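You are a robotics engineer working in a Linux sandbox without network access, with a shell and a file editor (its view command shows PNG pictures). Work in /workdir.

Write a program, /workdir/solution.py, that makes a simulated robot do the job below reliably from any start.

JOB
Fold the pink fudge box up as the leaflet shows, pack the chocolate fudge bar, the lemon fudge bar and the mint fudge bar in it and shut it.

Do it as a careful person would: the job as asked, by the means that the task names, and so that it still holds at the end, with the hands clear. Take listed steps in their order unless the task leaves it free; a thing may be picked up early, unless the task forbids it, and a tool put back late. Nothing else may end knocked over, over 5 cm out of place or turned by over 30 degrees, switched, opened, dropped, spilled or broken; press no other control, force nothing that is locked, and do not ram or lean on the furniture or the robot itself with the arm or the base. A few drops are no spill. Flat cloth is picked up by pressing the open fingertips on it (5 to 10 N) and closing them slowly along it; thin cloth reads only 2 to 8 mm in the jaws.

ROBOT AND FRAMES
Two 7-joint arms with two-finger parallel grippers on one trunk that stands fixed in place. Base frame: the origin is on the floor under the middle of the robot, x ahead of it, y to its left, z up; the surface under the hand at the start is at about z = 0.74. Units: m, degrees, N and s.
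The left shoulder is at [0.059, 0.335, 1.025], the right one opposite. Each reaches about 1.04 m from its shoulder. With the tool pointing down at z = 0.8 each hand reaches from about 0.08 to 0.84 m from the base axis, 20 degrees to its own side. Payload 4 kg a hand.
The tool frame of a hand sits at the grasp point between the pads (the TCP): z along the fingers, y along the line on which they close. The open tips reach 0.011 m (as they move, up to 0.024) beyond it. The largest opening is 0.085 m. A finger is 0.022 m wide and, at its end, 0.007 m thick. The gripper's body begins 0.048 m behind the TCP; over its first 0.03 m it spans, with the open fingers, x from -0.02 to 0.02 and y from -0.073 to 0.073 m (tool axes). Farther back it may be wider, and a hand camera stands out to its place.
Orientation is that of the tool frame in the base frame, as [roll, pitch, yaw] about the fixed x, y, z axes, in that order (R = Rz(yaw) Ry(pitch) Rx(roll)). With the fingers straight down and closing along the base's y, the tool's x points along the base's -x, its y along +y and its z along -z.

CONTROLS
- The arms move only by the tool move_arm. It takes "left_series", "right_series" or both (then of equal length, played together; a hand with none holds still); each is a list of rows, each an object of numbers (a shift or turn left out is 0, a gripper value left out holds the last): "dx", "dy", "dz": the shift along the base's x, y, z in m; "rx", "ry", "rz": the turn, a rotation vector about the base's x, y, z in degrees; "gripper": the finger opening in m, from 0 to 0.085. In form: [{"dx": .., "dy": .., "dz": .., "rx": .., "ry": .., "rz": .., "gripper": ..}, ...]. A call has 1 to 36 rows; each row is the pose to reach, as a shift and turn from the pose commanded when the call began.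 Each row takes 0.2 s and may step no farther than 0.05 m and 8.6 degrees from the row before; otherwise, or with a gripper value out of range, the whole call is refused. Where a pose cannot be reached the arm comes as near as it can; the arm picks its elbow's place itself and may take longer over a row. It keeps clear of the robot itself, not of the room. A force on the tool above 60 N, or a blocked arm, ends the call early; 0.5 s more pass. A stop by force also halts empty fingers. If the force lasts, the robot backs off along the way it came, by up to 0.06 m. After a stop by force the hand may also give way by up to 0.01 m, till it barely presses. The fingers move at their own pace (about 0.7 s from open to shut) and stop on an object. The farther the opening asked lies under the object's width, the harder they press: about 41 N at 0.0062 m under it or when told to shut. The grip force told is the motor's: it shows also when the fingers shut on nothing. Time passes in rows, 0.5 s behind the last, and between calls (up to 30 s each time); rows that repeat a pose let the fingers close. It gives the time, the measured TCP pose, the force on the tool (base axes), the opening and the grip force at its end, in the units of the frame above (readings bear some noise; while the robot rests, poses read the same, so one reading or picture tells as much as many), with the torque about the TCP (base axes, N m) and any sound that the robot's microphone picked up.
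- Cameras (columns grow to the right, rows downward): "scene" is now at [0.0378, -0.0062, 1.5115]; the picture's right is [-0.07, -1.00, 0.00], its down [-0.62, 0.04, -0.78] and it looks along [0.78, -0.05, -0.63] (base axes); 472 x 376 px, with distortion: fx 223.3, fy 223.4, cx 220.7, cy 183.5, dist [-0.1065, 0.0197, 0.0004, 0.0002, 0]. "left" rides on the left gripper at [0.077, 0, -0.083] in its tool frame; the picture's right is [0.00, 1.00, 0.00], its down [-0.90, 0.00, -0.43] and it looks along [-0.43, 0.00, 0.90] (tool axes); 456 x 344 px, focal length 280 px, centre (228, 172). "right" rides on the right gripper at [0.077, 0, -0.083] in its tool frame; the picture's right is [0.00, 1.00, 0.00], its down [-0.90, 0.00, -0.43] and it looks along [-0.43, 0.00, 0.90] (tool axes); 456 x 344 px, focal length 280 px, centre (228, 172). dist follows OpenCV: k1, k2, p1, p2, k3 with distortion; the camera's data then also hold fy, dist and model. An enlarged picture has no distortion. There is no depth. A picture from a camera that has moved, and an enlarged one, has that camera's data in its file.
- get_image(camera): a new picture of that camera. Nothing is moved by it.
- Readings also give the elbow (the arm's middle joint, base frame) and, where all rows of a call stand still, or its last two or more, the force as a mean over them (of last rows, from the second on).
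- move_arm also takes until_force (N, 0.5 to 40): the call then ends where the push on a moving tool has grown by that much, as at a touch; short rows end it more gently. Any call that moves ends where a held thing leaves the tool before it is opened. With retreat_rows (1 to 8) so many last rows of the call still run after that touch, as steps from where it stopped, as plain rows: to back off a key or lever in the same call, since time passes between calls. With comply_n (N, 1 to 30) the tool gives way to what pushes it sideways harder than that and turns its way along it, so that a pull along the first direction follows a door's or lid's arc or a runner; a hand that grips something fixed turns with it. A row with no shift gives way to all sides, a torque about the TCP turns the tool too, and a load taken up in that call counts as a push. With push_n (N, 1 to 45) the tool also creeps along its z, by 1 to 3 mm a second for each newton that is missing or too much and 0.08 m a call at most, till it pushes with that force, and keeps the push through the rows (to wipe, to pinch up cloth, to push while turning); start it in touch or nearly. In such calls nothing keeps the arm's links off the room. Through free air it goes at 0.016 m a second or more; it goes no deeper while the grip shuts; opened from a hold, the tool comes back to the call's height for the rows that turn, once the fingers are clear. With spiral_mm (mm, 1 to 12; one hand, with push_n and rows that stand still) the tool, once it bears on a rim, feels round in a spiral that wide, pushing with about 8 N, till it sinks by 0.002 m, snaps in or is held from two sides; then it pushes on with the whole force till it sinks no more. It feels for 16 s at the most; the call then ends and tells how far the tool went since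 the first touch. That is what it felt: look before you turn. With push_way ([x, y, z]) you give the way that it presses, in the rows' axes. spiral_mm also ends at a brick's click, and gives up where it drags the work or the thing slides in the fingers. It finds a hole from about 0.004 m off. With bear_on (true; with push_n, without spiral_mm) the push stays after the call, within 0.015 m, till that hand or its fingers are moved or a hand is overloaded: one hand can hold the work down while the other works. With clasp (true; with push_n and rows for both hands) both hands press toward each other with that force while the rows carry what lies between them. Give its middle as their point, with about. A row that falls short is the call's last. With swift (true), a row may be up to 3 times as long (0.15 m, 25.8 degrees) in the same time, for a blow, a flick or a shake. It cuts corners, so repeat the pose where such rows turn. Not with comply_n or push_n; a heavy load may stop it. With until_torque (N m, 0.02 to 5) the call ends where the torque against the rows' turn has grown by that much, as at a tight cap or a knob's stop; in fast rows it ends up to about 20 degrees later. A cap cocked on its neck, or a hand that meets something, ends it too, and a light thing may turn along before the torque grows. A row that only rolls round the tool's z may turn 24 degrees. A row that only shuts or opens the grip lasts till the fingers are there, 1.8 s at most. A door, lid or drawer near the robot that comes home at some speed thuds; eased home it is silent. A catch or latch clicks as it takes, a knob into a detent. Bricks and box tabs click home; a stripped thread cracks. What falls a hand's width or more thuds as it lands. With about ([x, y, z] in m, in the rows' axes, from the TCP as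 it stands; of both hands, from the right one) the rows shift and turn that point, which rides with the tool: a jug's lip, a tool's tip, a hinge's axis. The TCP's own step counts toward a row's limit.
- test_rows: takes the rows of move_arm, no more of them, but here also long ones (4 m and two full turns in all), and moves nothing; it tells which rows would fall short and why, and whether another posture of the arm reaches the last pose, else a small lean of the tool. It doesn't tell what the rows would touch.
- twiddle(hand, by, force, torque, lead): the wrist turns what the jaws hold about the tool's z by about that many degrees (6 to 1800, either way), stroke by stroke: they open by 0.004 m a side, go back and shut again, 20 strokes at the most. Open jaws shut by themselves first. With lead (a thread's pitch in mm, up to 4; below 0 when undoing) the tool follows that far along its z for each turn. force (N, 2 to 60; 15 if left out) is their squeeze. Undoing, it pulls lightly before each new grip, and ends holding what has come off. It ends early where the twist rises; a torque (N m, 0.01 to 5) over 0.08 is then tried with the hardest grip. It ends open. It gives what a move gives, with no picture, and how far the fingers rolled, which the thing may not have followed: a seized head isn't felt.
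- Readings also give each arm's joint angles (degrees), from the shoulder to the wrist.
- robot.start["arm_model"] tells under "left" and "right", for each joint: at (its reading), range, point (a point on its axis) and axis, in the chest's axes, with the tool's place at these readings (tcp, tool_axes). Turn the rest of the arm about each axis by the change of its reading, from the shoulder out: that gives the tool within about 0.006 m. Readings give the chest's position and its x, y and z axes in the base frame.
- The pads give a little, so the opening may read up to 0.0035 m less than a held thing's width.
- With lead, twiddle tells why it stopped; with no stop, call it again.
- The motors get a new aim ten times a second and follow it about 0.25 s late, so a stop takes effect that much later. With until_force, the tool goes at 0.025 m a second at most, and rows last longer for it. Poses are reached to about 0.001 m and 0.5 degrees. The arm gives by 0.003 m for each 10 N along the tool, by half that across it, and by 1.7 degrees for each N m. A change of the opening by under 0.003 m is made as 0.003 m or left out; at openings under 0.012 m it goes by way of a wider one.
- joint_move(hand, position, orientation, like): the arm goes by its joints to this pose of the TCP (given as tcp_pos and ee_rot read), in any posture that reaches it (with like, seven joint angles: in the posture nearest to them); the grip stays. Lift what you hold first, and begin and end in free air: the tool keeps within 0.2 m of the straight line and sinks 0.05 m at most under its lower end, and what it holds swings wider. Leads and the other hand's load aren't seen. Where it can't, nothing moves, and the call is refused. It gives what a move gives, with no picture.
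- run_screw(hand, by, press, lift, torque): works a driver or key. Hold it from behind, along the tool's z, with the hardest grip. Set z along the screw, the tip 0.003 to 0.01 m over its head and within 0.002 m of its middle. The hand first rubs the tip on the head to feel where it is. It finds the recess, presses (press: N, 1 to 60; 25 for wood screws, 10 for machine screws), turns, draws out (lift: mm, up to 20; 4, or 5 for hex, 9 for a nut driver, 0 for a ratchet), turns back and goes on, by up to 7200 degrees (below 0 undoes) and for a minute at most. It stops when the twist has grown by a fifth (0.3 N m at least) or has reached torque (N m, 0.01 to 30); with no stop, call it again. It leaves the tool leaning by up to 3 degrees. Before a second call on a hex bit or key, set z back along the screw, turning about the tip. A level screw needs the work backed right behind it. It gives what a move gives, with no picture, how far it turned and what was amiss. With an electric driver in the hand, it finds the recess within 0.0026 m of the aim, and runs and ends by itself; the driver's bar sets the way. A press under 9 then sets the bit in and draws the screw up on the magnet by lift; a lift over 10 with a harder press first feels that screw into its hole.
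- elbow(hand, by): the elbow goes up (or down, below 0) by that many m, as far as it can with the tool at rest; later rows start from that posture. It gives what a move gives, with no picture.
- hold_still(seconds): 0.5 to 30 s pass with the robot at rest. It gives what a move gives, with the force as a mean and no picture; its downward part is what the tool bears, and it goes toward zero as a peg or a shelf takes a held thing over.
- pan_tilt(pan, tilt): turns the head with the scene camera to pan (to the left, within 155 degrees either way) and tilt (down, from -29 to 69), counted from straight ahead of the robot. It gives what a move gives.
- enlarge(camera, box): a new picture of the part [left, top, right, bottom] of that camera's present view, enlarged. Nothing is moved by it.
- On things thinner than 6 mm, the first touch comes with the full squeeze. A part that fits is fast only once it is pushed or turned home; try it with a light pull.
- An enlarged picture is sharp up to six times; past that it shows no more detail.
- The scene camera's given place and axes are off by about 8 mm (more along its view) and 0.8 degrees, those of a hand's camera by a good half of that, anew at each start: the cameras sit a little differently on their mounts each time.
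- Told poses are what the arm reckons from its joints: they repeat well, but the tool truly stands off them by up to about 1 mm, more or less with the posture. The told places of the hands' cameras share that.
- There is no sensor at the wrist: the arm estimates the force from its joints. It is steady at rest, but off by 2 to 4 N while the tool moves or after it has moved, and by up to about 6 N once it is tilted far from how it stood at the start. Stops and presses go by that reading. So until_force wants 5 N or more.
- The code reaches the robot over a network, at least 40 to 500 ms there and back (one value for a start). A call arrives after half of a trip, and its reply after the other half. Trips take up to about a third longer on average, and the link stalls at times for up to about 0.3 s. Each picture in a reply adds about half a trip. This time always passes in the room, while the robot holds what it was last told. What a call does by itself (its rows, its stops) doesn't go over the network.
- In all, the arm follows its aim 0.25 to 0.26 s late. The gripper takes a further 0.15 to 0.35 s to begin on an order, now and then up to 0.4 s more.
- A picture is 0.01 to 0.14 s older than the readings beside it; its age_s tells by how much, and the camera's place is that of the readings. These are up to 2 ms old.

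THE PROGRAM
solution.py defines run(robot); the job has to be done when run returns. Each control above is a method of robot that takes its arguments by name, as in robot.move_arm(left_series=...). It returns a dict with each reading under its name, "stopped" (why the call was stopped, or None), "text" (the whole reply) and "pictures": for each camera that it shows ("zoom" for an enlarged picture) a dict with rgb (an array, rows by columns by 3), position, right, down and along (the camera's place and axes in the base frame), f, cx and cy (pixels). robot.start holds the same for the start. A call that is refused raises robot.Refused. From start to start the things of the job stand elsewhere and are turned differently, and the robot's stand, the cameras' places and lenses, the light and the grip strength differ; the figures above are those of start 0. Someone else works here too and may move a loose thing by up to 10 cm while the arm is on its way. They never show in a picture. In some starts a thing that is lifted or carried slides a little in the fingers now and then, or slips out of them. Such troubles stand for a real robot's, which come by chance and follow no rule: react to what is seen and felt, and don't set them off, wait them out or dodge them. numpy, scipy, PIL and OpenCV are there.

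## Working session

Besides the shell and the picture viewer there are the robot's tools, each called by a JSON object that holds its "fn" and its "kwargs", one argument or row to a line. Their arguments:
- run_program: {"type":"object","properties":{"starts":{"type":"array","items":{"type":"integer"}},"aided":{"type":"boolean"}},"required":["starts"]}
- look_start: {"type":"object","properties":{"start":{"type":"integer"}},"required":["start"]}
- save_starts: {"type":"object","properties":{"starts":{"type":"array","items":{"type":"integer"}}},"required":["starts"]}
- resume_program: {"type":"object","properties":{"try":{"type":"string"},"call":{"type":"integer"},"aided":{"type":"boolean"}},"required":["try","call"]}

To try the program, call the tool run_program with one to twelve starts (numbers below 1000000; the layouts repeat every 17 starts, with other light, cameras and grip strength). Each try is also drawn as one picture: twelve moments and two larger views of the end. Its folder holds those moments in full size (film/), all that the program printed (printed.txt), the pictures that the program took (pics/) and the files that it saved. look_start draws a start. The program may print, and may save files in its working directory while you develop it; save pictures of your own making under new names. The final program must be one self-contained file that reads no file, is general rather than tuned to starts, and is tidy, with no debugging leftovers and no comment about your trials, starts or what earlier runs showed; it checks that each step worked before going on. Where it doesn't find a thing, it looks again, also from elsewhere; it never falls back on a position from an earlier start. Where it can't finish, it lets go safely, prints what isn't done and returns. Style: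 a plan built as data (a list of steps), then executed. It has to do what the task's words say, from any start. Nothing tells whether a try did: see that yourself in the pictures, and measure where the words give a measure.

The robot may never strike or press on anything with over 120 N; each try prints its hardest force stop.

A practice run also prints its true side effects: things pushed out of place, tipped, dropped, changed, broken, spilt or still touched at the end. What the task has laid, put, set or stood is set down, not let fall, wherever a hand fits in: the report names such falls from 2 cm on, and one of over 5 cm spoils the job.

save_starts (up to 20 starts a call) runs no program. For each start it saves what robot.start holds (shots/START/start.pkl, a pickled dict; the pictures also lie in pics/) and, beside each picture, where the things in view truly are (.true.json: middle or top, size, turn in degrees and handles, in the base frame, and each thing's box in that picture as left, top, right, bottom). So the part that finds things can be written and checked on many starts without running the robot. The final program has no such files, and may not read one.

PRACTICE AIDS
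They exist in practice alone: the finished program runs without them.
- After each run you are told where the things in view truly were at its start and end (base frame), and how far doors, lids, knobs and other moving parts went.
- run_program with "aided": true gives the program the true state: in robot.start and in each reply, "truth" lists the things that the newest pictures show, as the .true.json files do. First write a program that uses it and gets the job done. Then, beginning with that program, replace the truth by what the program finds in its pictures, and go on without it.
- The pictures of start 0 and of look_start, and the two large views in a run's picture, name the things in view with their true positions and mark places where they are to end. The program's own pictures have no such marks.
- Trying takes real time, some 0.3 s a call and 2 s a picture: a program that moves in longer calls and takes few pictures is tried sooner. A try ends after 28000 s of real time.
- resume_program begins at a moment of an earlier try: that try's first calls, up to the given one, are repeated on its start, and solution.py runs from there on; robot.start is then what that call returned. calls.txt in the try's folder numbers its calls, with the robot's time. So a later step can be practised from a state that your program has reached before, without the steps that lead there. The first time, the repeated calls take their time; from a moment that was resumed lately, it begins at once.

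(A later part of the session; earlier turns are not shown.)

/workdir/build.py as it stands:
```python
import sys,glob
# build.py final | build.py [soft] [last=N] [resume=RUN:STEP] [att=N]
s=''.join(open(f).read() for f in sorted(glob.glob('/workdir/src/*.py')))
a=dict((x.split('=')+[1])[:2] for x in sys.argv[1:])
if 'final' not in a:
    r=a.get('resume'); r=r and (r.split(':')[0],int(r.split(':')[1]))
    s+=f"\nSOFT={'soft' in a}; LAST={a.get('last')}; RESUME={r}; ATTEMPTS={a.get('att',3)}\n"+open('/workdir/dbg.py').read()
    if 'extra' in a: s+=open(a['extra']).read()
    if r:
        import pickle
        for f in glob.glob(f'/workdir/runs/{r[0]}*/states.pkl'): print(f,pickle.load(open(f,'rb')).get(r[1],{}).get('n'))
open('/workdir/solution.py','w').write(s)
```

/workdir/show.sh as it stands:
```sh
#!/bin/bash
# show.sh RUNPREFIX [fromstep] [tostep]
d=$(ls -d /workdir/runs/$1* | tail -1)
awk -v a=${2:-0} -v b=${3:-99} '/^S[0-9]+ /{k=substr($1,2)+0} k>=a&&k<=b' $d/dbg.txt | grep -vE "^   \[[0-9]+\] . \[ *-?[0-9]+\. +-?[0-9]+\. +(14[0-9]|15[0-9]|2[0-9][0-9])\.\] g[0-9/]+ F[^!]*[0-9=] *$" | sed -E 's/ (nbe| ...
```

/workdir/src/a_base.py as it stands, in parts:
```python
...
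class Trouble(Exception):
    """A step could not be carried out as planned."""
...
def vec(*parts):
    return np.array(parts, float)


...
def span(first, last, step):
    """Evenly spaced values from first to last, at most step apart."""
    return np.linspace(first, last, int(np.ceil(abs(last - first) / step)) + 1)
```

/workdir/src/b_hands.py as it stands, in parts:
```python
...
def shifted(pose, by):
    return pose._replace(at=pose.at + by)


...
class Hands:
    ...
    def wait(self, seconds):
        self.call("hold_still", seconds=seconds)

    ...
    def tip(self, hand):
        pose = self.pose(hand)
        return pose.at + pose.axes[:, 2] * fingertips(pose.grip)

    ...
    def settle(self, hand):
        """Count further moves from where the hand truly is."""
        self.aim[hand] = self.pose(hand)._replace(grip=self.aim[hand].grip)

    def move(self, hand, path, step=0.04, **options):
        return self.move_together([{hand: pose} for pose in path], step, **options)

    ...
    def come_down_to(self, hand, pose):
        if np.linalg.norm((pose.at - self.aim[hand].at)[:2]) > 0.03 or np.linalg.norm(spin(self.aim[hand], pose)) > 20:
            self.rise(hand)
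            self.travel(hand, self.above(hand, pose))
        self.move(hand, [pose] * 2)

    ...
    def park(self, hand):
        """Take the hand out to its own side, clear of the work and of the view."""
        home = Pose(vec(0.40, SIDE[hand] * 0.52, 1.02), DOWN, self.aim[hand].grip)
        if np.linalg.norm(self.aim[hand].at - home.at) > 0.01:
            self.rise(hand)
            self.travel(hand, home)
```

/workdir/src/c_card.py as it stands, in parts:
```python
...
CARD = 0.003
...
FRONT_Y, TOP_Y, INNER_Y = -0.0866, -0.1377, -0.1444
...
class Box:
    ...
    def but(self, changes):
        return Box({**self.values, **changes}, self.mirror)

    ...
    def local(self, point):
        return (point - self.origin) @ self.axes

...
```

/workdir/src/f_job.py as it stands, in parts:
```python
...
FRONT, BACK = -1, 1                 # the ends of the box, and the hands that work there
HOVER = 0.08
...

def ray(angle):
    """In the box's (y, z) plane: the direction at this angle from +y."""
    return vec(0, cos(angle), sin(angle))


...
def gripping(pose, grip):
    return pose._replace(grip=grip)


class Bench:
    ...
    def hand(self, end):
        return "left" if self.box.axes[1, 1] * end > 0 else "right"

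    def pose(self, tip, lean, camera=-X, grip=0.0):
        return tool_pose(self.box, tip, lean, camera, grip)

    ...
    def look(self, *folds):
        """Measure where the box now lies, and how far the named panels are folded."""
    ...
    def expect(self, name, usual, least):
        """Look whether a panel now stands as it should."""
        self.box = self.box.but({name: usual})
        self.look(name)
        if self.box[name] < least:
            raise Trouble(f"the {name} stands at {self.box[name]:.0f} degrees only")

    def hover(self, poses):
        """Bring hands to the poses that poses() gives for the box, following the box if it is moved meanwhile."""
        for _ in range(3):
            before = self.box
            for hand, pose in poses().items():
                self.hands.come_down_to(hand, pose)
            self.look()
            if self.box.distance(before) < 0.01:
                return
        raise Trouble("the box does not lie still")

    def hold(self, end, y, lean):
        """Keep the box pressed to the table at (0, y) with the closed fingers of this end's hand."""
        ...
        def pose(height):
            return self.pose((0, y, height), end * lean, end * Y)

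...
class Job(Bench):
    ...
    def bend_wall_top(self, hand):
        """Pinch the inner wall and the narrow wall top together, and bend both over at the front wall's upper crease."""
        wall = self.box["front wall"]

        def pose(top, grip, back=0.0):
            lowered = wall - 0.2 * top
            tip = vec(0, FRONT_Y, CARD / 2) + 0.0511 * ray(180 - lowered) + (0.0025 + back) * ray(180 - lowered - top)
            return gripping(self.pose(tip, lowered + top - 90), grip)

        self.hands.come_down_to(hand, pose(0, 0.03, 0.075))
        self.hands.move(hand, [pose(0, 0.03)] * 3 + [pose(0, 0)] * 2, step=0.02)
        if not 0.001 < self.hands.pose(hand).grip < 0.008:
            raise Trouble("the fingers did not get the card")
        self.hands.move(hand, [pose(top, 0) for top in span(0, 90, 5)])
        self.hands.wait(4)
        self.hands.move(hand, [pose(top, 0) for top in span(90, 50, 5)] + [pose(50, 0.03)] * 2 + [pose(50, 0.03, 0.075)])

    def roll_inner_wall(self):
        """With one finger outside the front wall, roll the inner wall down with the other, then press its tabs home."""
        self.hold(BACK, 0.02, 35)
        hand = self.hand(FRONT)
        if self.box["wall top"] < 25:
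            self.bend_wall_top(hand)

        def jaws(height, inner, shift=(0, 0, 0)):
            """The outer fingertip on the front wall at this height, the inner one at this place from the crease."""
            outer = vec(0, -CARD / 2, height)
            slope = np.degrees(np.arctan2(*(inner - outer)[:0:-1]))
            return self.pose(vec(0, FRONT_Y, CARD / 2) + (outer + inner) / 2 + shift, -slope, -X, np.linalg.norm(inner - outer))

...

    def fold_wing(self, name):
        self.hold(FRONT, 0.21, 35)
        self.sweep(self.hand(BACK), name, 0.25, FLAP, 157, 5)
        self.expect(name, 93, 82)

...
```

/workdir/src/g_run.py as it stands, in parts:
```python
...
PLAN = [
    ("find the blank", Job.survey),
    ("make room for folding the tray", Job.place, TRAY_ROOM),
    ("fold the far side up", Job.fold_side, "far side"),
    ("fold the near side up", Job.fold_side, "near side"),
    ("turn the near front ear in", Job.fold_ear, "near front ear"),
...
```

```bash
cd /workdir && cat runs/055_start0/dbg.txt | cut -c1-200; ls runs/055_start0; python3 -c "
from PIL import Image
a=[Image.open('runs/055_start0/'+n+'.png') for n in ('peek0_full','peek0','peek1')]
m=Image.new('RGB',(sum(i.width for i in a),max(i.height for i in a)));x=0
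for i in a: m.paste(i,(x,0));x+=i.width
m.save('v/m.png')"
```

```text
S10 [174] t=386 exp
   [175] r [ 3. 24. 15.] g0/33 F[ 2.  0. -4.] err [3.5 2.2] -0.2 nbe=87 fbe=86 nfe=90 iw=108 ns=88 fw=90 wt=70 fs=88 ffe=90 
   [176] r [ 3. 24. 65.] g0/33 F[ 1. -0. -2.] err [3.5 2.2] -0.2 nbe=87 fbe=86 nfe=90 iw=108 ns=88 fw=90 wt=70 fs=88 ffe=90 
   [177] r [  3.  24. 150.] g0/33 F[ 2. -1. -3.] err [3.5 2.2] -0.2 nbe=87 fbe=86 nfe=90 iw=108 ns=88 fw=90 wt=70 fs=88 ffe=90 
   [178] r [160. 654. 256.] g0/32 F[-2. -1. -1.] err [3.5 2.2] -0.2 nbe=87 fbe=86 nfe=90 iw=108 ns=88 fw=90 wt=70 fs=88 ffe=90 
   [179] l [ 44. -62. 161.] g85/0 F[-1.  1. -1.] err [3.5 2.2] -0.2 nbe=87 fbe=86 nfe=90 iw=108 ns=88 fw=90 wt=70 fs=88 ffe=90 
   [180] l [ 44. -62.  49.] g85/0 F[-1. -1. -2.] err [1.5 2.2] -0.2 nbe=87 fbe=86 nfe=90 iw=108 ns=88 fw=90 wt=70 fs=88 ffe=90 
   [183] l [ 45. -62. 159.] g85/0 F[-1. -1.  0.] err [1.5 2.2] -0.2 nbe=87 fbe=86 nfe=90 iw=108 ns=88 fw=90 wt=70 fs=88 ffe=90 
   [184] l [ 155. -387.  268.] g85/0 F[-1.  0.  0.] err [1.5 2.2] -0.2 nbe=87 fbe=86 nfe=90 iw=108 ns=88 fw=90 wt=70 fs=88 ffe=90 
   [185] l [  0. -83. 147.] g0/33 F[-1.  1. -0.] err [1.5 2.2] -0.2 nbe=87 fbe=86 nfe=90 iw=108 ns=88 fw=90 wt=70 fs=88 ffe=90 
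   [186] l [  0. -82. 100.] g0/33 F[-1. -1.  2.] err [1.5 2.2] -0.2 nbe=87 fbe=86 nfe=90 iw=108 ns=88 fw=90 wt=70 fs=88 ffe=90 
   [187] l [ -0. -83.  60.] g0/33 F[-1. -0.  0.] err [1.5 2.2] -0.2 nbe=87 fbe=86 nfe=90 iw=108 ns=88 fw=90 wt=70 fs=88 ffe=90 
   [188] l [ -0. -82.  54.] g0/33 F[10. -4. 40.] err [1.5 2.2] -0.2 nbe=87 fbe=86 nfe=90 iw=108 ns=88 fw=90 wt=70 fs=88 ffe=90 
   [189] l [ -1. -82.  54.] g0/33 F[10. -3. 40.] err [1.5 2.2] -0.2 nbe=87 fbe=86 nfe=90 iw=107 ns=88 fw=90 wt=70 fs=88 ffe=90 
   [190] l [ -0. -83. 101.] g0/33 F[-2.  1. -1.] err [1.5 2.2] -0.2 nbe=87 fbe=86 nfe=90 iw=108 ns=88 fw=90 wt=70 fs=88 ffe=90 
   [191] l [ -0. -83. 146.] g0/33 F[-2. -1.  0.] err [1.5 2.2] -0.2 nbe=87 fbe=86 nfe=90 iw=108 ns=88 fw=90 wt=70 fs=88 ffe=90 
   [192] l [ 44. -62. 161.] g85/0 F[-1. -1.  0.] err [1.5 2.2] -0.2 nbe=87 fbe=86 nfe=90 iw=108 ns=88 fw=90 wt=70 fs=88 ffe=90 
   [193] l [ 44. -63.  50.] g85/0 F[-1. -0. -2.] err [1.5 2.2] -0.2 nbe=87 fbe=86 nfe=90 iw=108 ns=88 fw=90 wt=70 fs=88 ffe=90 
   [196] l [ 44. -62. 159.] g85/0 F[-2. -2. -1.] err [1.5 2.2] -0.2 nbe=87 fbe=86 nfe=90 iw=108 ns=88 fw=90 wt=70 fs=88 ffe=90 
   [197] l [ 155. -386.  268.] g85/0 F[ 0. -0. -1.] err [1.5 2.2] -0.2 nbe=87 fbe=86 nfe=90 iw=108 ns=88 fw=90 wt=70 fs=88 ffe=90 
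!! finished
!! t=432 err [1.5 2.2] -0.2 nbe=87 fbe=86 nfe=90 iw=108 ns=88 fw=90 wt=70 fs=88 ffe=90
calls.txt
dbg.txt
film
film.png
log.pkl
peek0.png
peek0_full.png
peek1.png
peek1_full.png
pics
printed.txt
solution.py
states.pkl
```

View /workdir/v/m.png

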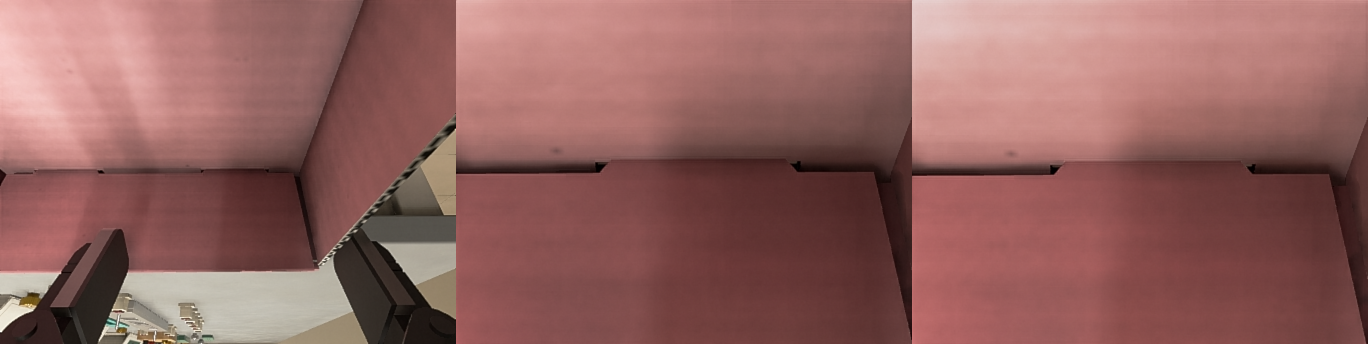

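```bash
cd /workdir && cat > x1.py <<'EOF'

def exp(job):
    H=job.hands; h=job.hand(FRONT); H.settle(h); H.bearing={job.hand(BACK)}; H.settle(job.hand(BACK))
    p=gripping(H.aim[h],0.006)
    H.move(h,[p]*2); H.wait(1)
    for dz in (0.006,0.012,0.018,0.024,0.03):
        H.move(h,[shifted(p,-dz*Z)],step=0.002)
        if job.box.local(H.tip(h))[2]<0.008: break
    H.wait(1)
    p=gripping(H.aim[h],0.04)
    H.move(h,[shifted(p,0.01*Z)]*3+[shifted(p,0.09*Z)])
    top=[job.pose((0,-0.083,z),0) for z in (0.1,0.06,0.035)]
    H.move(h,[top[0],top[0],top[1]]); H.move(h,[top[2]],step=0.002); H.wait(4)
    H.move(h,[top[1],top[0]],step=0.012)
PLAN[10]=('exp',exp)
EOF
python3 build.py att=1 resume=054:10 last=11 extra=x1.py
```

```text
/workdir/runs/054_start0/states.pkl 173
```

{"fn": "resume_program", "kwargs": {
  "try": "runs/054_start0",
  "call": 165,
  "aided": true
}}

```text
start 0: the program ran to its end; ended at 388 s after 14 calls; force stops 0; side effects: fudge box is still touched; picture: runs/056_start0/film.png
truly, at the start (base frame, m): pink fudge box middle [0.633, 0.13, 0.741], turned 179.0 degrees; chocolate fudge bar middle [0.792, 0.218, 0.753], turned -78.0 degrees; pink fudge box inside top [0.633, 0.128, 0.743], turned 179.0 degrees; lemon fudge bar middle [0.806, 0.066, 0.753], turned -89.0 degrees; mint fudge bar middle [0.816, -0.294, 0.753], turned 15.0 degrees; pink fudge box right lid wing middle [0.531, -0.09, 0.741], turned to 0.0 degrees (shut 90.0, open 0.0); pink fudge box lid flap middle [0.626, -0.192, 0.741], turned to 0.0 degrees (shut 90.0, open 0.0); pink fudge box lid middle [0.628, -0.089, 0.741], turned to 0.0 degrees (shut 90.0, open 0.0); pink fudge box right front ear middle [0.528, 0.245, 0.741], turned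 to -0.0 degrees (shut 90.0, open 0.0); pink fudge box right side middle [0.525, 0.132, 0.741], turned to -0.0 degrees (shut 90.0, open 0.0); pink fudge box right back ear middle [0.523, 0.021, 0.741], turned to 0.0 degrees (shut 90.0, open 0.0); pink fudge box front wall middle [0.635, 0.242, 0.741], turned to -0.0 degrees (shut 90.0, open 0.0); cake pillar middle [0.53, -0.395, 0.767], turned -90.0 degrees; pink fudge box wall top middle [0.636, 0.271, 0.741], turned to -0.0 degrees (shut 90.0, open 0.0); cake pillar middle [0.598, -0.395, 0.767], turned -90.0 degrees; pink fudge box inner wall middle [0.636, 0.3, 0.741], turned to -0.0 degrees (shut 90.0, open 0.0)
truly, at the end (base frame, m): pink fudge box middle [0.556, 0.135, 0.741], turned -180.0 degrees; chocolate fudge bar middle [0.792, 0.218, 0.753], turned -78.0 degrees; pink fudge box inside top [0.556, 0.133, 0.743], turned -180.0 degrees; lemon fudge bar middle [0.806, 0.066, 0.753], turned -89.0 degrees; mint fudge bar middle [0.816, -0.294, 0.753], turned 15.0 degrees; pink fudge box left back ear middle [0.61, 0.05, 0.767], turned to 85.9 degrees (shut 90.0, open 0.0); pink fudge box right back ear middle [0.503, 0.05, 0.767], turned to 87.2 degrees (shut 90.0, open 0.0); pink fudge box wall top middle [0.556, 0.218, 0.793], turned to 89.7 degrees (shut 90.0, open 0.0); pink fudge box back wall middle [0.556, 0.022, 0.742], turned to 0.4 degrees (shut 90.0, open 0.0); pink fudge box left side middle [0.638, 0.135, 0.767], turned to 89.2 degrees (shut 90.0, open 0.0); pink fudge box right side middle [0.474, 0.134, 0.767], turned to 89.2 degrees (shut 90.0, open 0.0); pink fudge box inner wall middle [0.556, 0.214, 0.767], turned to 89.5 degrees (shut 90.0, open 0.0); pink fudge box left front ear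 middle [0.608, 0.218, 0.767], turned to 89.6 degrees (shut 90.0, open 0.0); pink fudge box right front ear middle [0.503, 0.218, 0.767], turned to 89.6 degrees (shut 90.0, open 0.0); pink fudge box lid middle [0.557, -0.085, 0.742], turned to -0.4 degrees (shut 90.0, open 0.0); pink fudge box left lid wing middle [0.654, -0.088, 0.742], turned to 0.3 degrees (shut 90.0, open 0.0)
truly, parts that move: pink fudge box right lid wing turns from 90 (shut) to 0 (open) degrees: 0 at the start, 0 to 0.3 on the way, 0.2 at the end; pink fudge box lid flap turns from 90 (shut) to 0 (open) degrees: 0 at the start, 0 to 0.2 on the way, 0.2 at the end; pink fudge box lid turns from 90 (shut) to 0 (open) degrees: 0 at the start, -0.4 to 0 on the way, -0.4 at the end; pink fudge box right front ear turns from 90 (shut) to 0 (open) degrees: -0 at the start, -0 to 93.8 on the way, 89.6 at the end; pink fudge box right side turns from 90 (shut) to 0 (open) degrees: -0 at the start, -0 to 90.4 on the way, 89.2 at the end; pink fudge box right back ear turns from 90 (shut) to 0 (open) degrees: 0 at the start, 0 to 87.2 on the way, 87.2 at the end; pink fudge box front wall turns from 90 (shut) to 0 (open) degrees: -0 at the start, -0 to 90.6 on the way, 90.3 at the end; pink fudge box wall top turns from 90 (shut) to 0 (open) degrees: -0 at the start, -0 to 97.8 on the way, 89.7 at the end
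[187] finished
[187] t=388 err [ 0.5 -0.8] -0.2 nbe=87 fbe=86 nfe=90 iw=90 ns=89 fw=90 wt=90 fs=89 ffe=90
```

```bash
cd /workdir && ./show.sh 056
```

```text
S10 [174] t=364 exp
 [175] l [2 -83 27] g9/14 F[-4 -2 -2] err [1.5 0.2] -0.2 iw=110 fw=90 wt=71 
 [176] l [2 -83 27] g9/14 F[-3 -2 -0] err [1.5 0.2] -0.2 iw=109 fw=90 wt=71 
 [177] l [2 -83 27] g10/14 F[-1 -4 2] err [1.5 0.2] -0.2 iw=109 fw=90 wt=71 
 [178] l [2 -83 27] g10/14 F[3 -5 13] err [1.5 0.2] -0.2 iw=106 fw=90 wt=74 
 [179] l [1 -83 24] g10/20 F[4 -6 19] err [0.5 0.2] -0.2 iw=101 fw=90 wt=80 heard: click, click
 [180] l [0 -83 20] g10/21 F[3 -6 22] err [0.5 0.2] -0.2 iw=101 fw=90 wt=80 
 [181] l [-1 -83 14] g10/19 F[2 -5 22] err [0.5 0.2] -0.2 iw=101 fw=90 wt=80 
 [182] l [-1 -83 13] g9/19 F[2 -5 21] err [0.5 0.2] -0.2 iw=101 fw=90 wt=80 
 [183] l [2 -80 94] g40/0 F[-2 -0 -1] err [0.5 0.2] -0.2 iw=100 fw=90 wt=80 
 [184] l [-1 -80 65] g0/28 F[-1 -1 -0] err [0.5 -0.8] -0.2 iw=100 fw=90 wt=80 
 [185] l [-1 -80 53] g0/31 F[5 -2 26] err [0.5 -0.8] -0.2 iw=92 fw=90 wt=88 
 [186] l [-1 -80 53] g0/31 F[4 -2 26] err [0.5 -0.8] -0.2 iw=90 fw=90 wt=90 
 [187] l [-1 -81 105] g0/28 F[-1 -1 -1] err [0.5 -0.8] -0.2 iw=90 fw=90 wt=90 
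!! finished
!! t=388 err [0.5 -0.8] -0.2 iw=90 fw=90 wt=90
```

```bash
cd /workdir
python3 - <<'EOF'
import re
s=open('src/f_job.py').read()
a=s.index('    def roll_inner_wall(self):'); b=s.index('    def fold_wing(self, name):')
new='''    def jaws(self, height, inner, shift=(0, 0, 0)):
        """The outer fingertip on the upright front wall at this height, the inner one at this place from its crease."""
        outer = vec(0, -CARD / 2, height)
        slope = np.degrees(np.arctan2(*(inner - outer)[:0:-1]))
        return self.pose(vec(0, FRONT_Y, CARD / 2) + (outer + inner) / 2 + shift, -slope, -X, np.linalg.norm(inner - outer))

    def roll_over(self, hand):
        """With one finger outside the front wall, roll the inner wall down with the other; then close the fingers
        while they rise, so that the tabs ride over the floor."""
        def rolling(angle, shift=(0, 0, 0)):
            along = np.interp(angle, (70, 135, 145, 155), (0.031, 0.037, 0.041, 0.044))
            inner = 0.0511 * Z + 0.0067 * ray(90 - min(angle, 90)) + along * ray(90 - angle) + CARD / 2 * ray(180 - angle)
            return self.jaws(min(inner[2], 0.034), inner, shift)

        self.hands.come_down_to(hand, rolling(65, (0, -0.105, 0.005)))
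        self.hands.move(hand, [rolling(65, (0, -0.045, 0.005))], step=0.008)
        self.hands.move(hand, [rolling(65, (0, -0.02, 0.005))] + [rolling(angle) for angle in span(65, 155, 2.5)], step=0.004)
        for height, grip in zip(span(0.015, 0.03, 0.00301), (0.024, 0.02, 0.016, 0.012, 0.008, 0)):
            pose = self.jaws(height, vec(0, max(grip, 0.0095) - CARD / 2, height))
            self.hands.move(hand, [gripping(pose, self.hands.aim[hand].grip)] + [gripping(pose, grip)] * 2)

    def roll_inner_wall(self):
        """Roll the inner wall over the ears, draw its tabs into their slots with a light pinch, and press its top level."""
        self.hold(BACK, 0.02, 35)
        hand, hands = self.hand(FRONT), self.hands

        def astride(height, grip):
            return gripping(self.jaws(height, vec(0, 0.0095 - CARD / 2, height)), grip)

        if self.box["wall top"] == 0:
            self.bend_wall_top(hand)
        else:
            self.look_which(BENT, SPRUNG, ROLLED)
        hands.heard = ""
        if self.box["front wall"] < 80:
            self.roll_over(hand)
        else:
            hands.come_down_to(hand, astride(HOVER, 0.04))
            hands.move(hand, [astride(0.03, 0.04)] * 2 + [astride(0.03, 0)] * 2, step=0.02)
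        self.box = self.box.but(ROLLED)
        if not 0.007 < hands.pose(hand).grip < 0.013:
            raise Trouble("the fingers did not get the doubled wall")
        hands.move(hand, [astride(0.03, 0.006)] * 2)
        hands.move(hand, [astride(0.008, 0.006)] * 3, step=0.002)
        hands.move(hand, [astride(0.015, 0.006)] + [astride(0.015, 0.04)] * 2 + [astride(0.1, 0.04)])
        top = [self.pose((0, -0.083, height), 0) for height in (0.1, 0.06, 0.038)]
        hands.move(hand, [top[0], top[0], top[1]])
        hands.move(hand, [top[2]], step=0.002)
        hands.wait(4)
        hands.move(hand, [top[1], top[0]], step=0.012)
        hands.park(hand)
        if "click" not in hands.heard:
            raise Trouble("the tabs did not click into their slots")
        self.box = self.box.but({"near side": 90, "far side": 90})
        self.expect("front wall", 90, 80)

'''
s=s[:a]+new+s[b:]
s=s.replace('''        self.hands.move(hand, [pose(top, 0) for top in span(90, 50, 5)] + [pose(50, 0.03)] * 2 + [pose(50, 0.03, 0.075)])
''','''        self.hands.move(hand, [pose(top, 0) for top in span(90, 50, 5)] + [pose(50, 0.03)] * 2 + [pose(50, 0.03, 0.075)])
        self.box = self.box.but(BENT)
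''')
s=s.replace('''    def hover(self, poses):''','''    def look_which(self, *states):
        """Look in which of these states of folding the box is."""
        view = self.look()
        self.box = max((self.box.but(state) for state in states), key=view.score)

    def hover(self, poses):''')
s=s.replace('''

def ray(angle):''','''
# How the front wall stands with its top bent, when the inner wall has sprung back, and when that stays down.
BENT, SPRUNG, ROLLED = ({"front wall": wall, "wall top": top, "inner wall": inner}
                        for wall, top, inner in ((31, 46, 0), (52, 53, 63), (90, 90, 89)))


def ray(angle):''')
open('src/f_job.py','w').write(s)
EOF
python3 build.py att=2
```

```text
(no output)
```

{"fn": "run_program", "kwargs": {
  "starts": [0,7,12],
  "aided": true
}}

```text
start 0: the program ran to its end; ended at 588 s after 273 calls; force stops 0; side effects: none; picture: runs/057_start0/film.png
truly, at the start (base frame, m): pink fudge box middle [0.633, 0.13, 0.741], turned 179.0 degrees; chocolate fudge bar middle [0.792, 0.218, 0.753], turned -78.0 degrees; pink fudge box inside top [0.633, 0.128, 0.743], turned 179.0 degrees; lemon fudge bar middle [0.806, 0.066, 0.753], turned -89.0 degrees; mint fudge bar middle [0.816, -0.294, 0.753], turned 15.0 degrees; pink fudge box right lid wing middle [0.531, -0.09, 0.741], turned to 0.0 degrees (shut 90.0, open 0.0); pink fudge box lid flap middle [0.626, -0.192, 0.741], turned to 0.0 degrees (shut 90.0, open 0.0); pink fudge box lid middle [0.628, -0.089, 0.741], turned to 0.0 degrees (shut 90.0, open 0.0); pink fudge box right front ear middle [0.528, 0.245, 0.741], turned to -0.0 degrees (shut 90.0, open 0.0); pink fudge box right side middle [0.525, 0.132, 0.741],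 turned to -0.0 degrees (shut 90.0, open 0.0); pink fudge box right back ear middle [0.523, 0.021, 0.741], turned to 0.0 degrees (shut 90.0, open 0.0); pink fudge box front wall middle [0.635, 0.242, 0.741], turned to -0.0 degrees (shut 90.0, open 0.0); cake pillar middle [0.53, -0.395, 0.767], turned -90.0 degrees; pink fudge box wall top middle [0.636, 0.271, 0.741], turned to -0.0 degrees (shut 90.0, open 0.0); cake pillar middle [0.598, -0.395, 0.767], turned -90.0 degrees; pink fudge box inner wall middle [0.636, 0.3, 0.741], turned to -0.0 degrees (shut 90.0, open 0.0)
truly, at the end (base frame, m): pink fudge box middle [0.554, 0.129, 0.741], turned -180.0 degrees; chocolate fudge bar middle [0.792, 0.218, 0.753], turned -78.0 degrees; pink fudge box inside top [0.554, 0.128, 0.743], turned -180.0 degrees; lemon fudge bar middle [0.806, 0.066, 0.753], turned -89.0 degrees; mint fudge bar middle [0.816, -0.294, 0.753], turned 15.0 degrees; cake pillar middle [0.53, -0.457, 0.767], turned -90.0 degrees; small cake tier middle [0.54, -0.535, 0.764], turned -90.0 degrees; cake pillar middle [0.53, -0.395, 0.767], turned -90.0 degrees; cake pillar middle [0.598, -0.457, 0.767], turned -90.0 degrees; cake pillar middle [0.598, -0.395, 0.767], turned -90.0 degrees; letter o tile middle [0.678, 0.493, 0.753], turned -81.0 degrees; letter r tile middle [0.678, 0.55, 0.753], turned -86.0 degrees; pink fudge box wall top middle [0.554, 0.213, 0.792], turned to 91.1 degrees (shut 90.0, open 0.0); medium cake tier middle [0.73, -0.47, 0.782], turned -70.0 degrees; pink fudge box front wall middle [0.554, 0.216, 0.767], turned to 89.4 degrees (shut 90.0, open 0.0); pink fudge box inner wall middle [0.554, 0.209, 0.767], turned to 88.1 degrees (shut 90.0, open 0.0)
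truly, parts that move: pink fudge box right lid wing turns from 90 (shut) to 0 (open) degrees: 0 at the start, 0 to 159.5 on the way, 93.3 at the end; pink fudge box lid flap turns from 90 (shut) to 0 (open) degrees: 0 at the start, 0 to 102.4 on the way, 54.4 at the end; pink fudge box lid turns from 90 (shut) to 0 (open) degrees: 0 at the start, -1.1 to 2.3 on the way, -0.8 at the end; pink fudge box right front ear turns from 90 (shut) to 0 (open) degrees: -0 at the start, -27.9 to 148 on the way, 89.6 at the end; pink fudge box right side turns from 90 (shut) to 0 (open) degrees: -0 at the start, -0 to 146.7 on the way, 90.2 at the end; pink fudge box right back ear turns from 90 (shut) to 0 (open) degrees: 0 at the start, -27.9 to 147.8 on the way, 85.7 at the end; pink fudge box front wall turns from 90 (shut) to 0 (open) degrees: -0 at the start, -0 to 90.6 on the way, 89.4 at the end; pink fudge box wall top turns from 90 (shut) to 0 (open) degrees: -0 at the start, -0 to 97.4 on the way, 91.1 at the end
[258] Could not pack the chocolate fudge bar: the fingers did not get the bar.
[271] Could not pack the chocolate fudge bar: the fingers met something on their way down.
[273] GAVE UP at 15 pack the chocolate fudge bar
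[273] t=588 err [0.6 0.3] -0.3 nw=93 flap=54 nbe=86 bw=27 fwg=94 fbe=86 nfe=90 iw=88 ns=90 fw=89 wt=91 fs=89 ffe=90

start 7: the program ran to its end; ended at 602 s after 270 calls; force stops 0; side effects: none; picture: runs/057_start7/film.png
truly, at the start (base frame, m): pink fudge box middle [0.537, 0.165, 0.741], turned 21.0 degrees; chocolate fudge bar middle [0.73, 0.133, 0.753], turned 130.0 degrees; pink fudge box inside top [0.536, 0.166, 0.743], turned 21.0 degrees; lemon fudge bar middle [0.725, -0.094, 0.753], turned 83.0 degrees; mint fudge bar middle [0.598, -0.132, 0.753], turned 103.0 degrees; cake pillar middle [0.48, -0.345, 0.767], turned -90.0 degrees; cake pillar middle [0.548, -0.345, 0.767], turned -90.0 degrees; pink fudge box back wall middle [0.498, 0.27, 0.741], turned to 0.0 degrees (shut 90.0, open 0.0); pink fudge box lid middle [0.46, 0.37, 0.741], turned to 0.0 degrees (shut 90.0, open 0.0); cake pillar middle [0.48, -0.407, 0.767], turned -90.0 degrees; cake pillar middle [0.548, -0.407, 0.767], turned -90.0 degrees; pink fudge box left back ear middle [0.398, 0.232, 0.741], turned to 0.0 degrees (shut 90.0, open 0.0); pink fudge box left lid wing middle [0.368, 0.339, 0.741], turned to 0.0 degrees (shut 90.0, open 0.0); pink fudge box left front ear middle [0.477, 0.022, 0.741], turned to -0.0 degrees (shut 90.0, open 0.0); pink fudge box inner wall middle [0.597, 0.006, 0.741], turned to 0.0 degrees (shut 90.0, open 0.0); pink fudge box right lid wing middle [0.549, 0.407, 0.741], turned to 0.0 degrees (shut 90.0, open 0.0)
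truly, at the end (base frame, m): pink fudge box middle [0.502, 0.18, 0.741], turned 1.0 degrees; chocolate fudge bar middle [0.73, 0.133, 0.753], turned 130.0 degrees; pink fudge box inside top [0.502, 0.182, 0.743], turned 1.0 degrees; lemon fudge bar middle [0.725, -0.094, 0.753], turned 83.0 degrees; mint fudge bar middle [0.598, -0.132, 0.753], turned 103.0 degrees; pink fudge box lid flap middle [0.499, 0.471, 0.84], turned to 55.8 degrees (shut 90.0, open 0.0); pink fudge box left lid wing middle [0.424, 0.385, 0.81], turned to 92.9 degrees (shut 90.0, open 0.0); small cake tier middle [0.49, -0.485, 0.764], turned -90.0 degrees; pink fudge box lid middle [0.5, 0.39, 0.79], turned to -1.6 degrees (shut 90.0, open 0.0); cake pillar middle [0.48, -0.407, 0.767], turned -90.0 degrees; pink fudge box right lid wing middle [0.576, 0.387, 0.81], turned to 93.4 degrees (shut 90.0, open 0.0); cake pillar middle [0.548, -0.407, 0.767], turned -90.0 degrees; cake pillar middle [0.48, -0.345, 0.767], turned -90.0 degrees; cake pillar middle [0.548, -0.345, 0.767], turned -90.0 degrees; letter r tile middle [0.628, 0.6, 0.753], turned -86.0 degrees; pink fudge box left back ear middle [0.448, 0.264, 0.767], turned to 87.7 degrees (shut 90.0, open 0.0)
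truly, parts that move: pink fudge box back wall turns from 90 (shut) to 0 (open) degrees: 0 at the start, -1.9 to 72.6 on the way, 22.5 at the end; pink fudge box lid turns from 90 (shut) to 0 (open) degrees: 0 at the start, -1.6 to 2.7 on the way, -1.6 at the end; pink fudge box left back ear turns from 90 (shut) to 0 (open) degrees: 0 at the start, -27.9 to 151.2 on the way, 87.7 at the end; pink fudge box left lid wing turns from 90 (shut) to 0 (open) degrees: 0 at the start, 0 to 158.7 on the way, 92.9 at the end; pink fudge box left front ear turns from 90 (shut) to 0 (open) degrees: -0 at the start, -27.9 to 148 on the way, 89.6 at the end; pink fudge box inner wall turns from 90 (shut) to 0 (open) degrees: 0 at the start, 0 to 110.4 on the way, 90.3 at the end; pink fudge box right lid wing turns from 90 (shut) to 0 (open) degrees: 0 at the start, 0 to 159.6 on the way, 93.4 at the end; pink fudge box lid flap turns from 90 (shut) to 0 (open) degrees: -0 at the start, -0 to 104.9 on the way, 55.8 at the end
[253] Could not pack the chocolate fudge bar: the fingers did not get the bar.
[268] Could not pack the chocolate fudge bar: the fingers did not get the bar.
[270] GAVE UP at 15 pack the chocolate fudge bar
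[270] t=602 err [0.5 1.8] -1.7 flap=56 lid=-2 nw=93 fwg=93 nfe=90 iw=90 ns=90 fw=89 fs=89 bw=22 wt=89 nbe=88 ffe=90 fbe=85

start 12: the program ran to its end; ended at 674 s after 276 calls; force stops 0; side effects: none; picture: runs/057_start12/film.png
truly, at the start (base frame, m): pink fudge box middle [0.606, 0.15, 0.741], turned 156.0 degrees; chocolate fudge bar middle [0.808, 0.321, 0.753], turned -80.0 degrees; pink fudge box inside top [0.605, 0.149, 0.743], turned 156.0 degrees; lemon fudge bar middle [0.795, 0.148, 0.753], turned -98.0 degrees; mint fudge bar middle [0.81, -0.059, 0.753], turned -94.0 degrees; cake pillar middle [0.53, -0.245, 0.767], turned -90.0 degrees; cake pillar middle [0.598, -0.245, 0.767], turned -90.0 degrees; pink fudge box lid flap middle [0.472, -0.143, 0.741], turned to 0.0 degrees (shut 90.0, open 0.0); pink fudge box left lid wing middle [0.602, -0.093, 0.741], turned to 0.0 degrees (shut 90.0, open 0.0); pink fudge box lid middle [0.515, -0.049, 0.741], turned to 0.0 degrees (shut 90.0, open 0.0); cake pillar middle [0.53, -0.307, 0.767], turned -90.0 degrees; cake pillar middle [0.598, -0.307, 0.767], turned -90.0 degrees; pink fudge box right lid wing middle [0.425, -0.012, 0.741], turned to 0.0 degrees (shut 90.0, open 0.0); pink fudge box right front ear middle [0.555, 0.297, 0.741], turned to -0.0 degrees (shut 90.0, open 0.0); pink fudge box back wall middle [0.559, 0.048, 0.741], turned to -0.0 degrees (shut 90.0, open 0.0); pink fudge box left back ear middle [0.657, 0.004, 0.741], turned to 0.0 degrees (shut 90.0, open 0.0)
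truly, at the end (base frame, m): pink fudge box middle [0.554, 0.174, 0.741], turned 179.0 degrees; chocolate fudge bar middle [0.808, 0.321, 0.753], turned -80.0 degrees; pink fudge box inside top [0.554, 0.172, 0.743], turned 179.0 degrees; lemon fudge bar middle [0.795, 0.148, 0.753], turned -98.0 degrees; mint fudge bar middle [0.81, -0.059, 0.753], turned -94.0 degrees; small cake tier middle [0.54, -0.385, 0.764], turned -90.0 degrees; cake pillar middle [0.53, -0.307, 0.767], turned -90.0 degrees; pink fudge box wall top middle [0.554, 0.257, 0.792], turned to 93.7 degrees (shut 90.0, open 0.0); cake pillar middle [0.598, -0.307, 0.767], turned -90.0 degrees; pink fudge box front wall middle [0.554, 0.261, 0.767], turned to 89.5 degrees (shut 90.0, open 0.0); cake pillar middle [0.53, -0.245, 0.767], turned -90.0 degrees; pink fudge box inner wall middle [0.554, 0.254, 0.767], turned to 85.5 degrees (shut 90.0, open 0.0); letter o tile middle [0.678, 0.643, 0.753], turned -81.0 degrees; cake pillar middle [0.598, -0.245, 0.767], turned -90.0 degrees; letter r tile middle [0.678, 0.7, 0.753], turned -86.0 degrees; pink fudge box right side middle [0.472, 0.175, 0.767], turned to 90.0 degrees (shut 90.0, open 0.0)
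truly, parts that move: pink fudge box lid flap turns from 90 (shut) to 0 (open) degrees: 0 at the start, 0 to 104 on the way, 56.1 at the end; pink fudge box left lid wing turns from 90 (shut) to 0 (open) degrees: 0 at the start, 0 to 158.2 on the way, 92.9 at the end; pink fudge box lid turns from 90 (shut) to 0 (open) degrees: 0 at the start, -1 to 4.4 on the way, -0.6 at the end; pink fudge box right lid wing turns from 90 (shut) to 0 (open) degrees: 0 at the start, 0 to 160.5 on the way, 94.3 at the end; pink fudge box right front ear turns from 90 (shut) to 0 (open) degrees: -0 at the start, -27.9 to 148.9 on the way, 89.6 at the end; pink fudge box back wall turns from 90 (shut) to 0 (open) degrees: -0 at the start, -1.7 to 71.1 on the way, 26.1 at the end; pink fudge box left back ear turns from 90 (shut) to 0 (open) degrees: 0 at the start, -14.5 to 148.2 on the way, 85.6 at the end; pink fudge box right side turns from 90 (shut) to 0 (open) degrees: -0 at the start, -0 to 146.8 on the way, 90 at the end
[261] Could not pack the chocolate fudge bar: the fingers met something on their way down.
[274] Could not pack the chocolate fudge bar: the fingers met something on their way down.
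[276] GAVE UP at 15 pack the chocolate fudge bar
[276] t=674 err [1.5 0.3] -1.7 flap=56 fwg=93 nw=94 bw=26 fbe=86 nfe=90 ns=90 iw=86 nbe=86 fs=90 fw=90 wt=94 ffe=90
```

```bash
cd /workdir && for s in 0 7 12; do ./show.sh 057_start$s 15 15 | sed -E 's/ err \[[^]]*\] [-0-9.]+ .*(stopped|$)/ \1/' ; done;  ./show.sh 057_start7 9 9
```

```text
S15 [241] t=536 pack the chocolate fudge bar
 [242] l [9 205 16] g0/28 F[-2 -1 2] 
 [243] l [8 205 66] g0/28 F[-1 -1 1] 
 L[246] sup 403 0.80 
 B[247] chocolate (array([790.6, 218.9]), 0.99) err [-1 1] 4
 G ('left', -74.26820237482855, 3, 5)
 [249] l [-230 -95 106] g70/0 F[-2 -2 0] 
 B[250] chocolate (array([836.9, 161.2]), 0.78) err [45 -57] 50
 G ('left', -28.12458501010792, 0, 15)
 [253] l [-261 -42 103] g70/0 F[-1 -1 0] 
 B[254] chocolate (array([833.6, 157.2]), 0.8) err [42 -61] 44
 [255] l [-272 -35 53] g58/0 F[0 0 -0] 
 [256] l [-281 -29 14] g58/0 F[-1 -2 2] 
 [257] l [-282 -28 9] g29/0 F[-2 -2 1] 
 [258] l [-282 -28 9] g21/0 F[-2 -2 1] 
!! Could not pack the chocolate fudge bar: the fingers did not get the bar.
 L[261] sup 403 0.81 
 B[262] chocolate (array([789.2, 217.6]), 0.99) err [-3 -0] 2
 G ('left', -75.65748603814473, 3, 5)
 [264] l [-228 -94 106] g70/0 F[-1 0 0] 
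 B[265] chocolate (array([839.4, 163.3]), 0.6) err [47 -55] 52
 G ('left', -25.735206258640346, 0, 20)
 [268] l [-256 -47 101] g70/0 F[-2 -2 1] 
 B[269] chocolate (array([840.8, 157.4]), 0.64) err [49 -61] 49
 [270] l [-274 -37 50] g58/0 F[-2 -3 0] 
 [271] l [-285 -30 16] g58/0 F[1 -1 1] 
!! Could not pack the chocolate fudge bar: the fingers met something on their way down.
!! GAVE UP at 15 pack the chocolate fudge bar
!! t=588 
S15 [236] t=540 pack the chocolate fudge bar
 [237] r [2 208 9] g0/26 F[-2 3 5] 
 [238] r [5 205 53] g0/25 F[0 1 0] 
 L[241] sup 337 0.78 
 B[242] chocolate (array([732.4, 134.2]), 0.96) err [2 1] -2
 G ('left', -51.76229829715044, 0, 0)
 [244] l [-228 -55 107] g70/0 F[1 -1 1] 
 B[245] chocolate (array([793 , 116.8]), 0.95) err [63 -16] 73
 G ('left', 22.539588904965854, 0, 15)
 [248] l [-264 -83 103] g70/0 F[-1 0 1] 
 B[249] chocolate (array([789.6, 116.6]), 0.96) err [60 -16] 68
 [250] l [-275 -77 53] g58/0 F[-2 -0 1] 
 [251] l [-286 -76 15] g58/0 F[-0 -0 2] 
 [252] l [-287 -75 9] g28/0 F[-1 -0 2] 
 [253] l [-287 -75 9] g20/0 F[-1 -0 2] 
!! Could not pack the chocolate fudge bar: the fingers did not get the bar.
 L[256] sup 337 0.78 
 B[257] chocolate (array([729.8, 132 ]), 0.97) err [-0 -1] -1
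 G ('left', -51.24184992283949, 0, 0)
 [259] l [-225 -57 107] g70/0 F[-2 -0 1] 
 B[260] chocolate (array([795.8, 118.8]), 0.91) err [66 -14] 68
 G ('left', 17.703312207581348, 0, 15)
 [263] l [-266 -79 104] g70/0 F[-1 -1 2] 
 B[264] chocolate (array([791.5, 115.8]), 0.94) err [61 -17] 67
 [265] l [-277 -77 53] g58/0 F[-2 0 1] 
 [266] l [-288 -75 15] g58/0 F[-0 -2 2] 
 [267] l [-289 -74 10] g29/0 F[-0 -1 1] 
 [268] l [-289 -74 10] g21/0 F[-0 -1 1] 
!! Could not pack the chocolate fudge bar: the fingers did not get the bar.
!! GAVE UP at 15 pack the chocolate fudge bar
!! t=602 
S15 [244] t=613 pack the chocolate fudge bar
 [245] l [8 206 14] g0/31 F[1 1 -2] 
 [246] l [7 206 65] g0/30 F[-0 0 -2] 
 L[249] sup 408 0.77 
 B[250] chocolate (array([808.7, 319 ]), 0.99) err [1 -2] 6
 G ('left', -74.15681711922485, 6, 5)
 [252] l [-243 -147 107] g71/0 F[0 1 -1] 
 B[253] chocolate (array([852.7, 274.5]), 0.98) err [45 -46] 64
 G ('left', -15.789436556692095, 0, 15)
 [256] l [-275 -103 104] g71/0 F[1 1 -2] 
 B[257] chocolate (array([848.3, 263.2]), 0.92) err [40 -58] 48
 G ('left', -32.05136174305687, 0, 15)
 [258] l [-273 -98 104] g71/0 F[-0 2 -1] 
 B[259] chocolate (array([849.2, 267.7]), 0.9) err [41 -53] 55
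 [260] l [-285 -92 52] g59/0 F[1 1 -1] 
 [261] l [-292 -88 24] g58/0 F[1 1 -1] 
!! Could not pack the chocolate fudge bar: the fingers met something on their way down.
 L[264] sup 408 0.78 
 B[265] chocolate (array([808.7, 319 ]), 0.99) err [1 -2] 5
 G ('left', -75.16377217311094, 6, 5)
 [267] l [-243 -148 106] g71/0 F[1 0 -1] 
 B[268] chocolate (array([853.2, 272.8]), 0.97) err [45 -48] 65
 G ('left', -15.159984558602218, 0, 15)
 [271] l [-275 -102 104] g71/0 F[1 1 -1] 
 B[272] chocolate (array([851.2, 267.6]), 0.95) err [43 -53] 57
 [273] l [-289 -97 53] g59/0 F[0 2 -1] 
 [274] l [-295 -94 27] g58/0 F[2 0 -1] 
!! Could not pack the chocolate fudge bar: the fingers met something on their way down.
!! GAVE UP at 15 pack the chocolate fudge bar
!! t=674 
S9 [134] t=307 roll the inner wall over and lock it
 [136] l [1 19 101] g0/29 F[-1 1 -1] err [1.1 0.8] -1.0 fw=38 fs=81 
 L[137] sup 309 0.84 err [1.1 0.8] -1.0 fw=38 fs=81
 [138] l [1 20 9] g0/26 F[-1 1 4] err [1.1 0.8] -1.0 fw=38 fs=81 
 [139] l [1 20 9] g0/26 F[4 3 32] err [1.1 0.8] -1.0 fw=38 fs=81 
 L[140] sup 292 0.84 err [1.2 0.6] -1.0 fw=38 fs=81
 [142] r [0 -186 84] g30/0 F[1 1 2] err [1.2 0.6] -1.0 fw=38 fs=81 
 [143] r [-0 -128 35] g3/31 F[0 -1 1] err [1.2 0.6] -1.0 fw=39 fs=81 
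 [144] r [-0 -133 26] g3/31 F[0 -2 4] err [1.2 0.6] -1.0 iw=9 fw=24 fs=81 wt=78 
 [145] r [-1 -133 25] g3/31 F[-0 -1 4] err [1.2 0.6] -1.0 iw=8 fw=24 fs=81 wt=79 
 [146] r [1 -146 103] g30/0 F[-0 1 1] err [0.2 0.6] -1.0 fw=31 fs=81 wt=44 
 [149] r [0 -176 58] g49/0 F[0 0 0] err [0.2 0.6] -1.0 fw=31 fs=81 wt=44 
 [150] r [1 -116 58] g49/0 F[0 -3 0] err [0.2 0.6] -1.0 iw=3 fw=58 fs=81 wt=60 
 [151] r [-1 -71 42] g40/0 F[1 1 2] err [0.2 0.6] -1.0 iw=16 fw=87 wt=96 stopped in row 36 (right hand): the held thing left the tool
 [152] r [-1 -74 14] g28/3 F[-1 0 5] err [0.2 0.6] -1.0 iw=56 fw=89 wt=97 
 [153] r [0 -76 16] g34/2 F[-0 2 -0] err [0.2 0.6] -1.0 iw=54 fw=88 wt=96 stopped in row 3 (right hand): the held thing left the tool
 [154] r [0 -76 15] g25/2 F[1 1 -2] err [0.2 0.6] -1.0 iw=61 fw=89 wt=97 
 [155] r [-0 -78 21] g21/5 F[-0 -0 1] err [0.2 0.6] -1.0 iw=63 fw=89 wt=96 
 [156] r [-0 -79 21] g20/17 F[-1 2 -4] err [0.2 0.6] -1.0 iw=70 fw=89 wt=91 
 [157] r [-0 -82 23] g14/11 F[-2 4 -6] err [0.2 -0.4] -1.0 iw=97 fw=89 wt=74 
 [158] r [-0 -84 24] g10/23 F[0 -0 -12] err [0.2 -0.4] -1.0 iw=110 fw=90 wt=70 
 [159] r [-0 -84 27] g10/24 F[-3 1 -15] err [0.2 -0.4] -1.0 iw=110 fw=90 wt=70 
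 [160] r [-0 -84 25] g9/23 F[-1 -0 -4] err [0.2 -0.4] -1.0 iw=110 fw=90 wt=70 
 [161] r [-0 -83 24] g10/24 F[6 -8 20] err [0.2 -0.4] -1.0 iw=109 fw=90 wt=71 
 [162] r [-1 -83 103] g40/0 F[1 -1 1] err [0.2 -0.4] -1.0 iw=104 fw=90 wt=75 
 [163] r [-1 -82 61] g0/26 F[1 0 1] err [0.2 -0.4] -1.0 iw=103 fw=90 wt=76 
 [164] r [-0 -82 54] g0/26 F[8 -6 26] err [0.2 -0.4] -1.0 iw=93 fw=91 wt=86 heard: click, click
 [165] r [-1 -81 54] g0/26 F[7 -5 26] err [-0.8 -0.4] 0.0 iw=90 fw=91 wt=89 
 [166] r [-1 -83 100] g0/26 F[-0 1 -1] err [-0.8 -0.4] 0.0 iw=90 fw=89 wt=89 
 L[169] sup 253 0.82 front wall 91/89 err [-0.3 0.1] 0.2 iw=90 fw=89 wt=89
```

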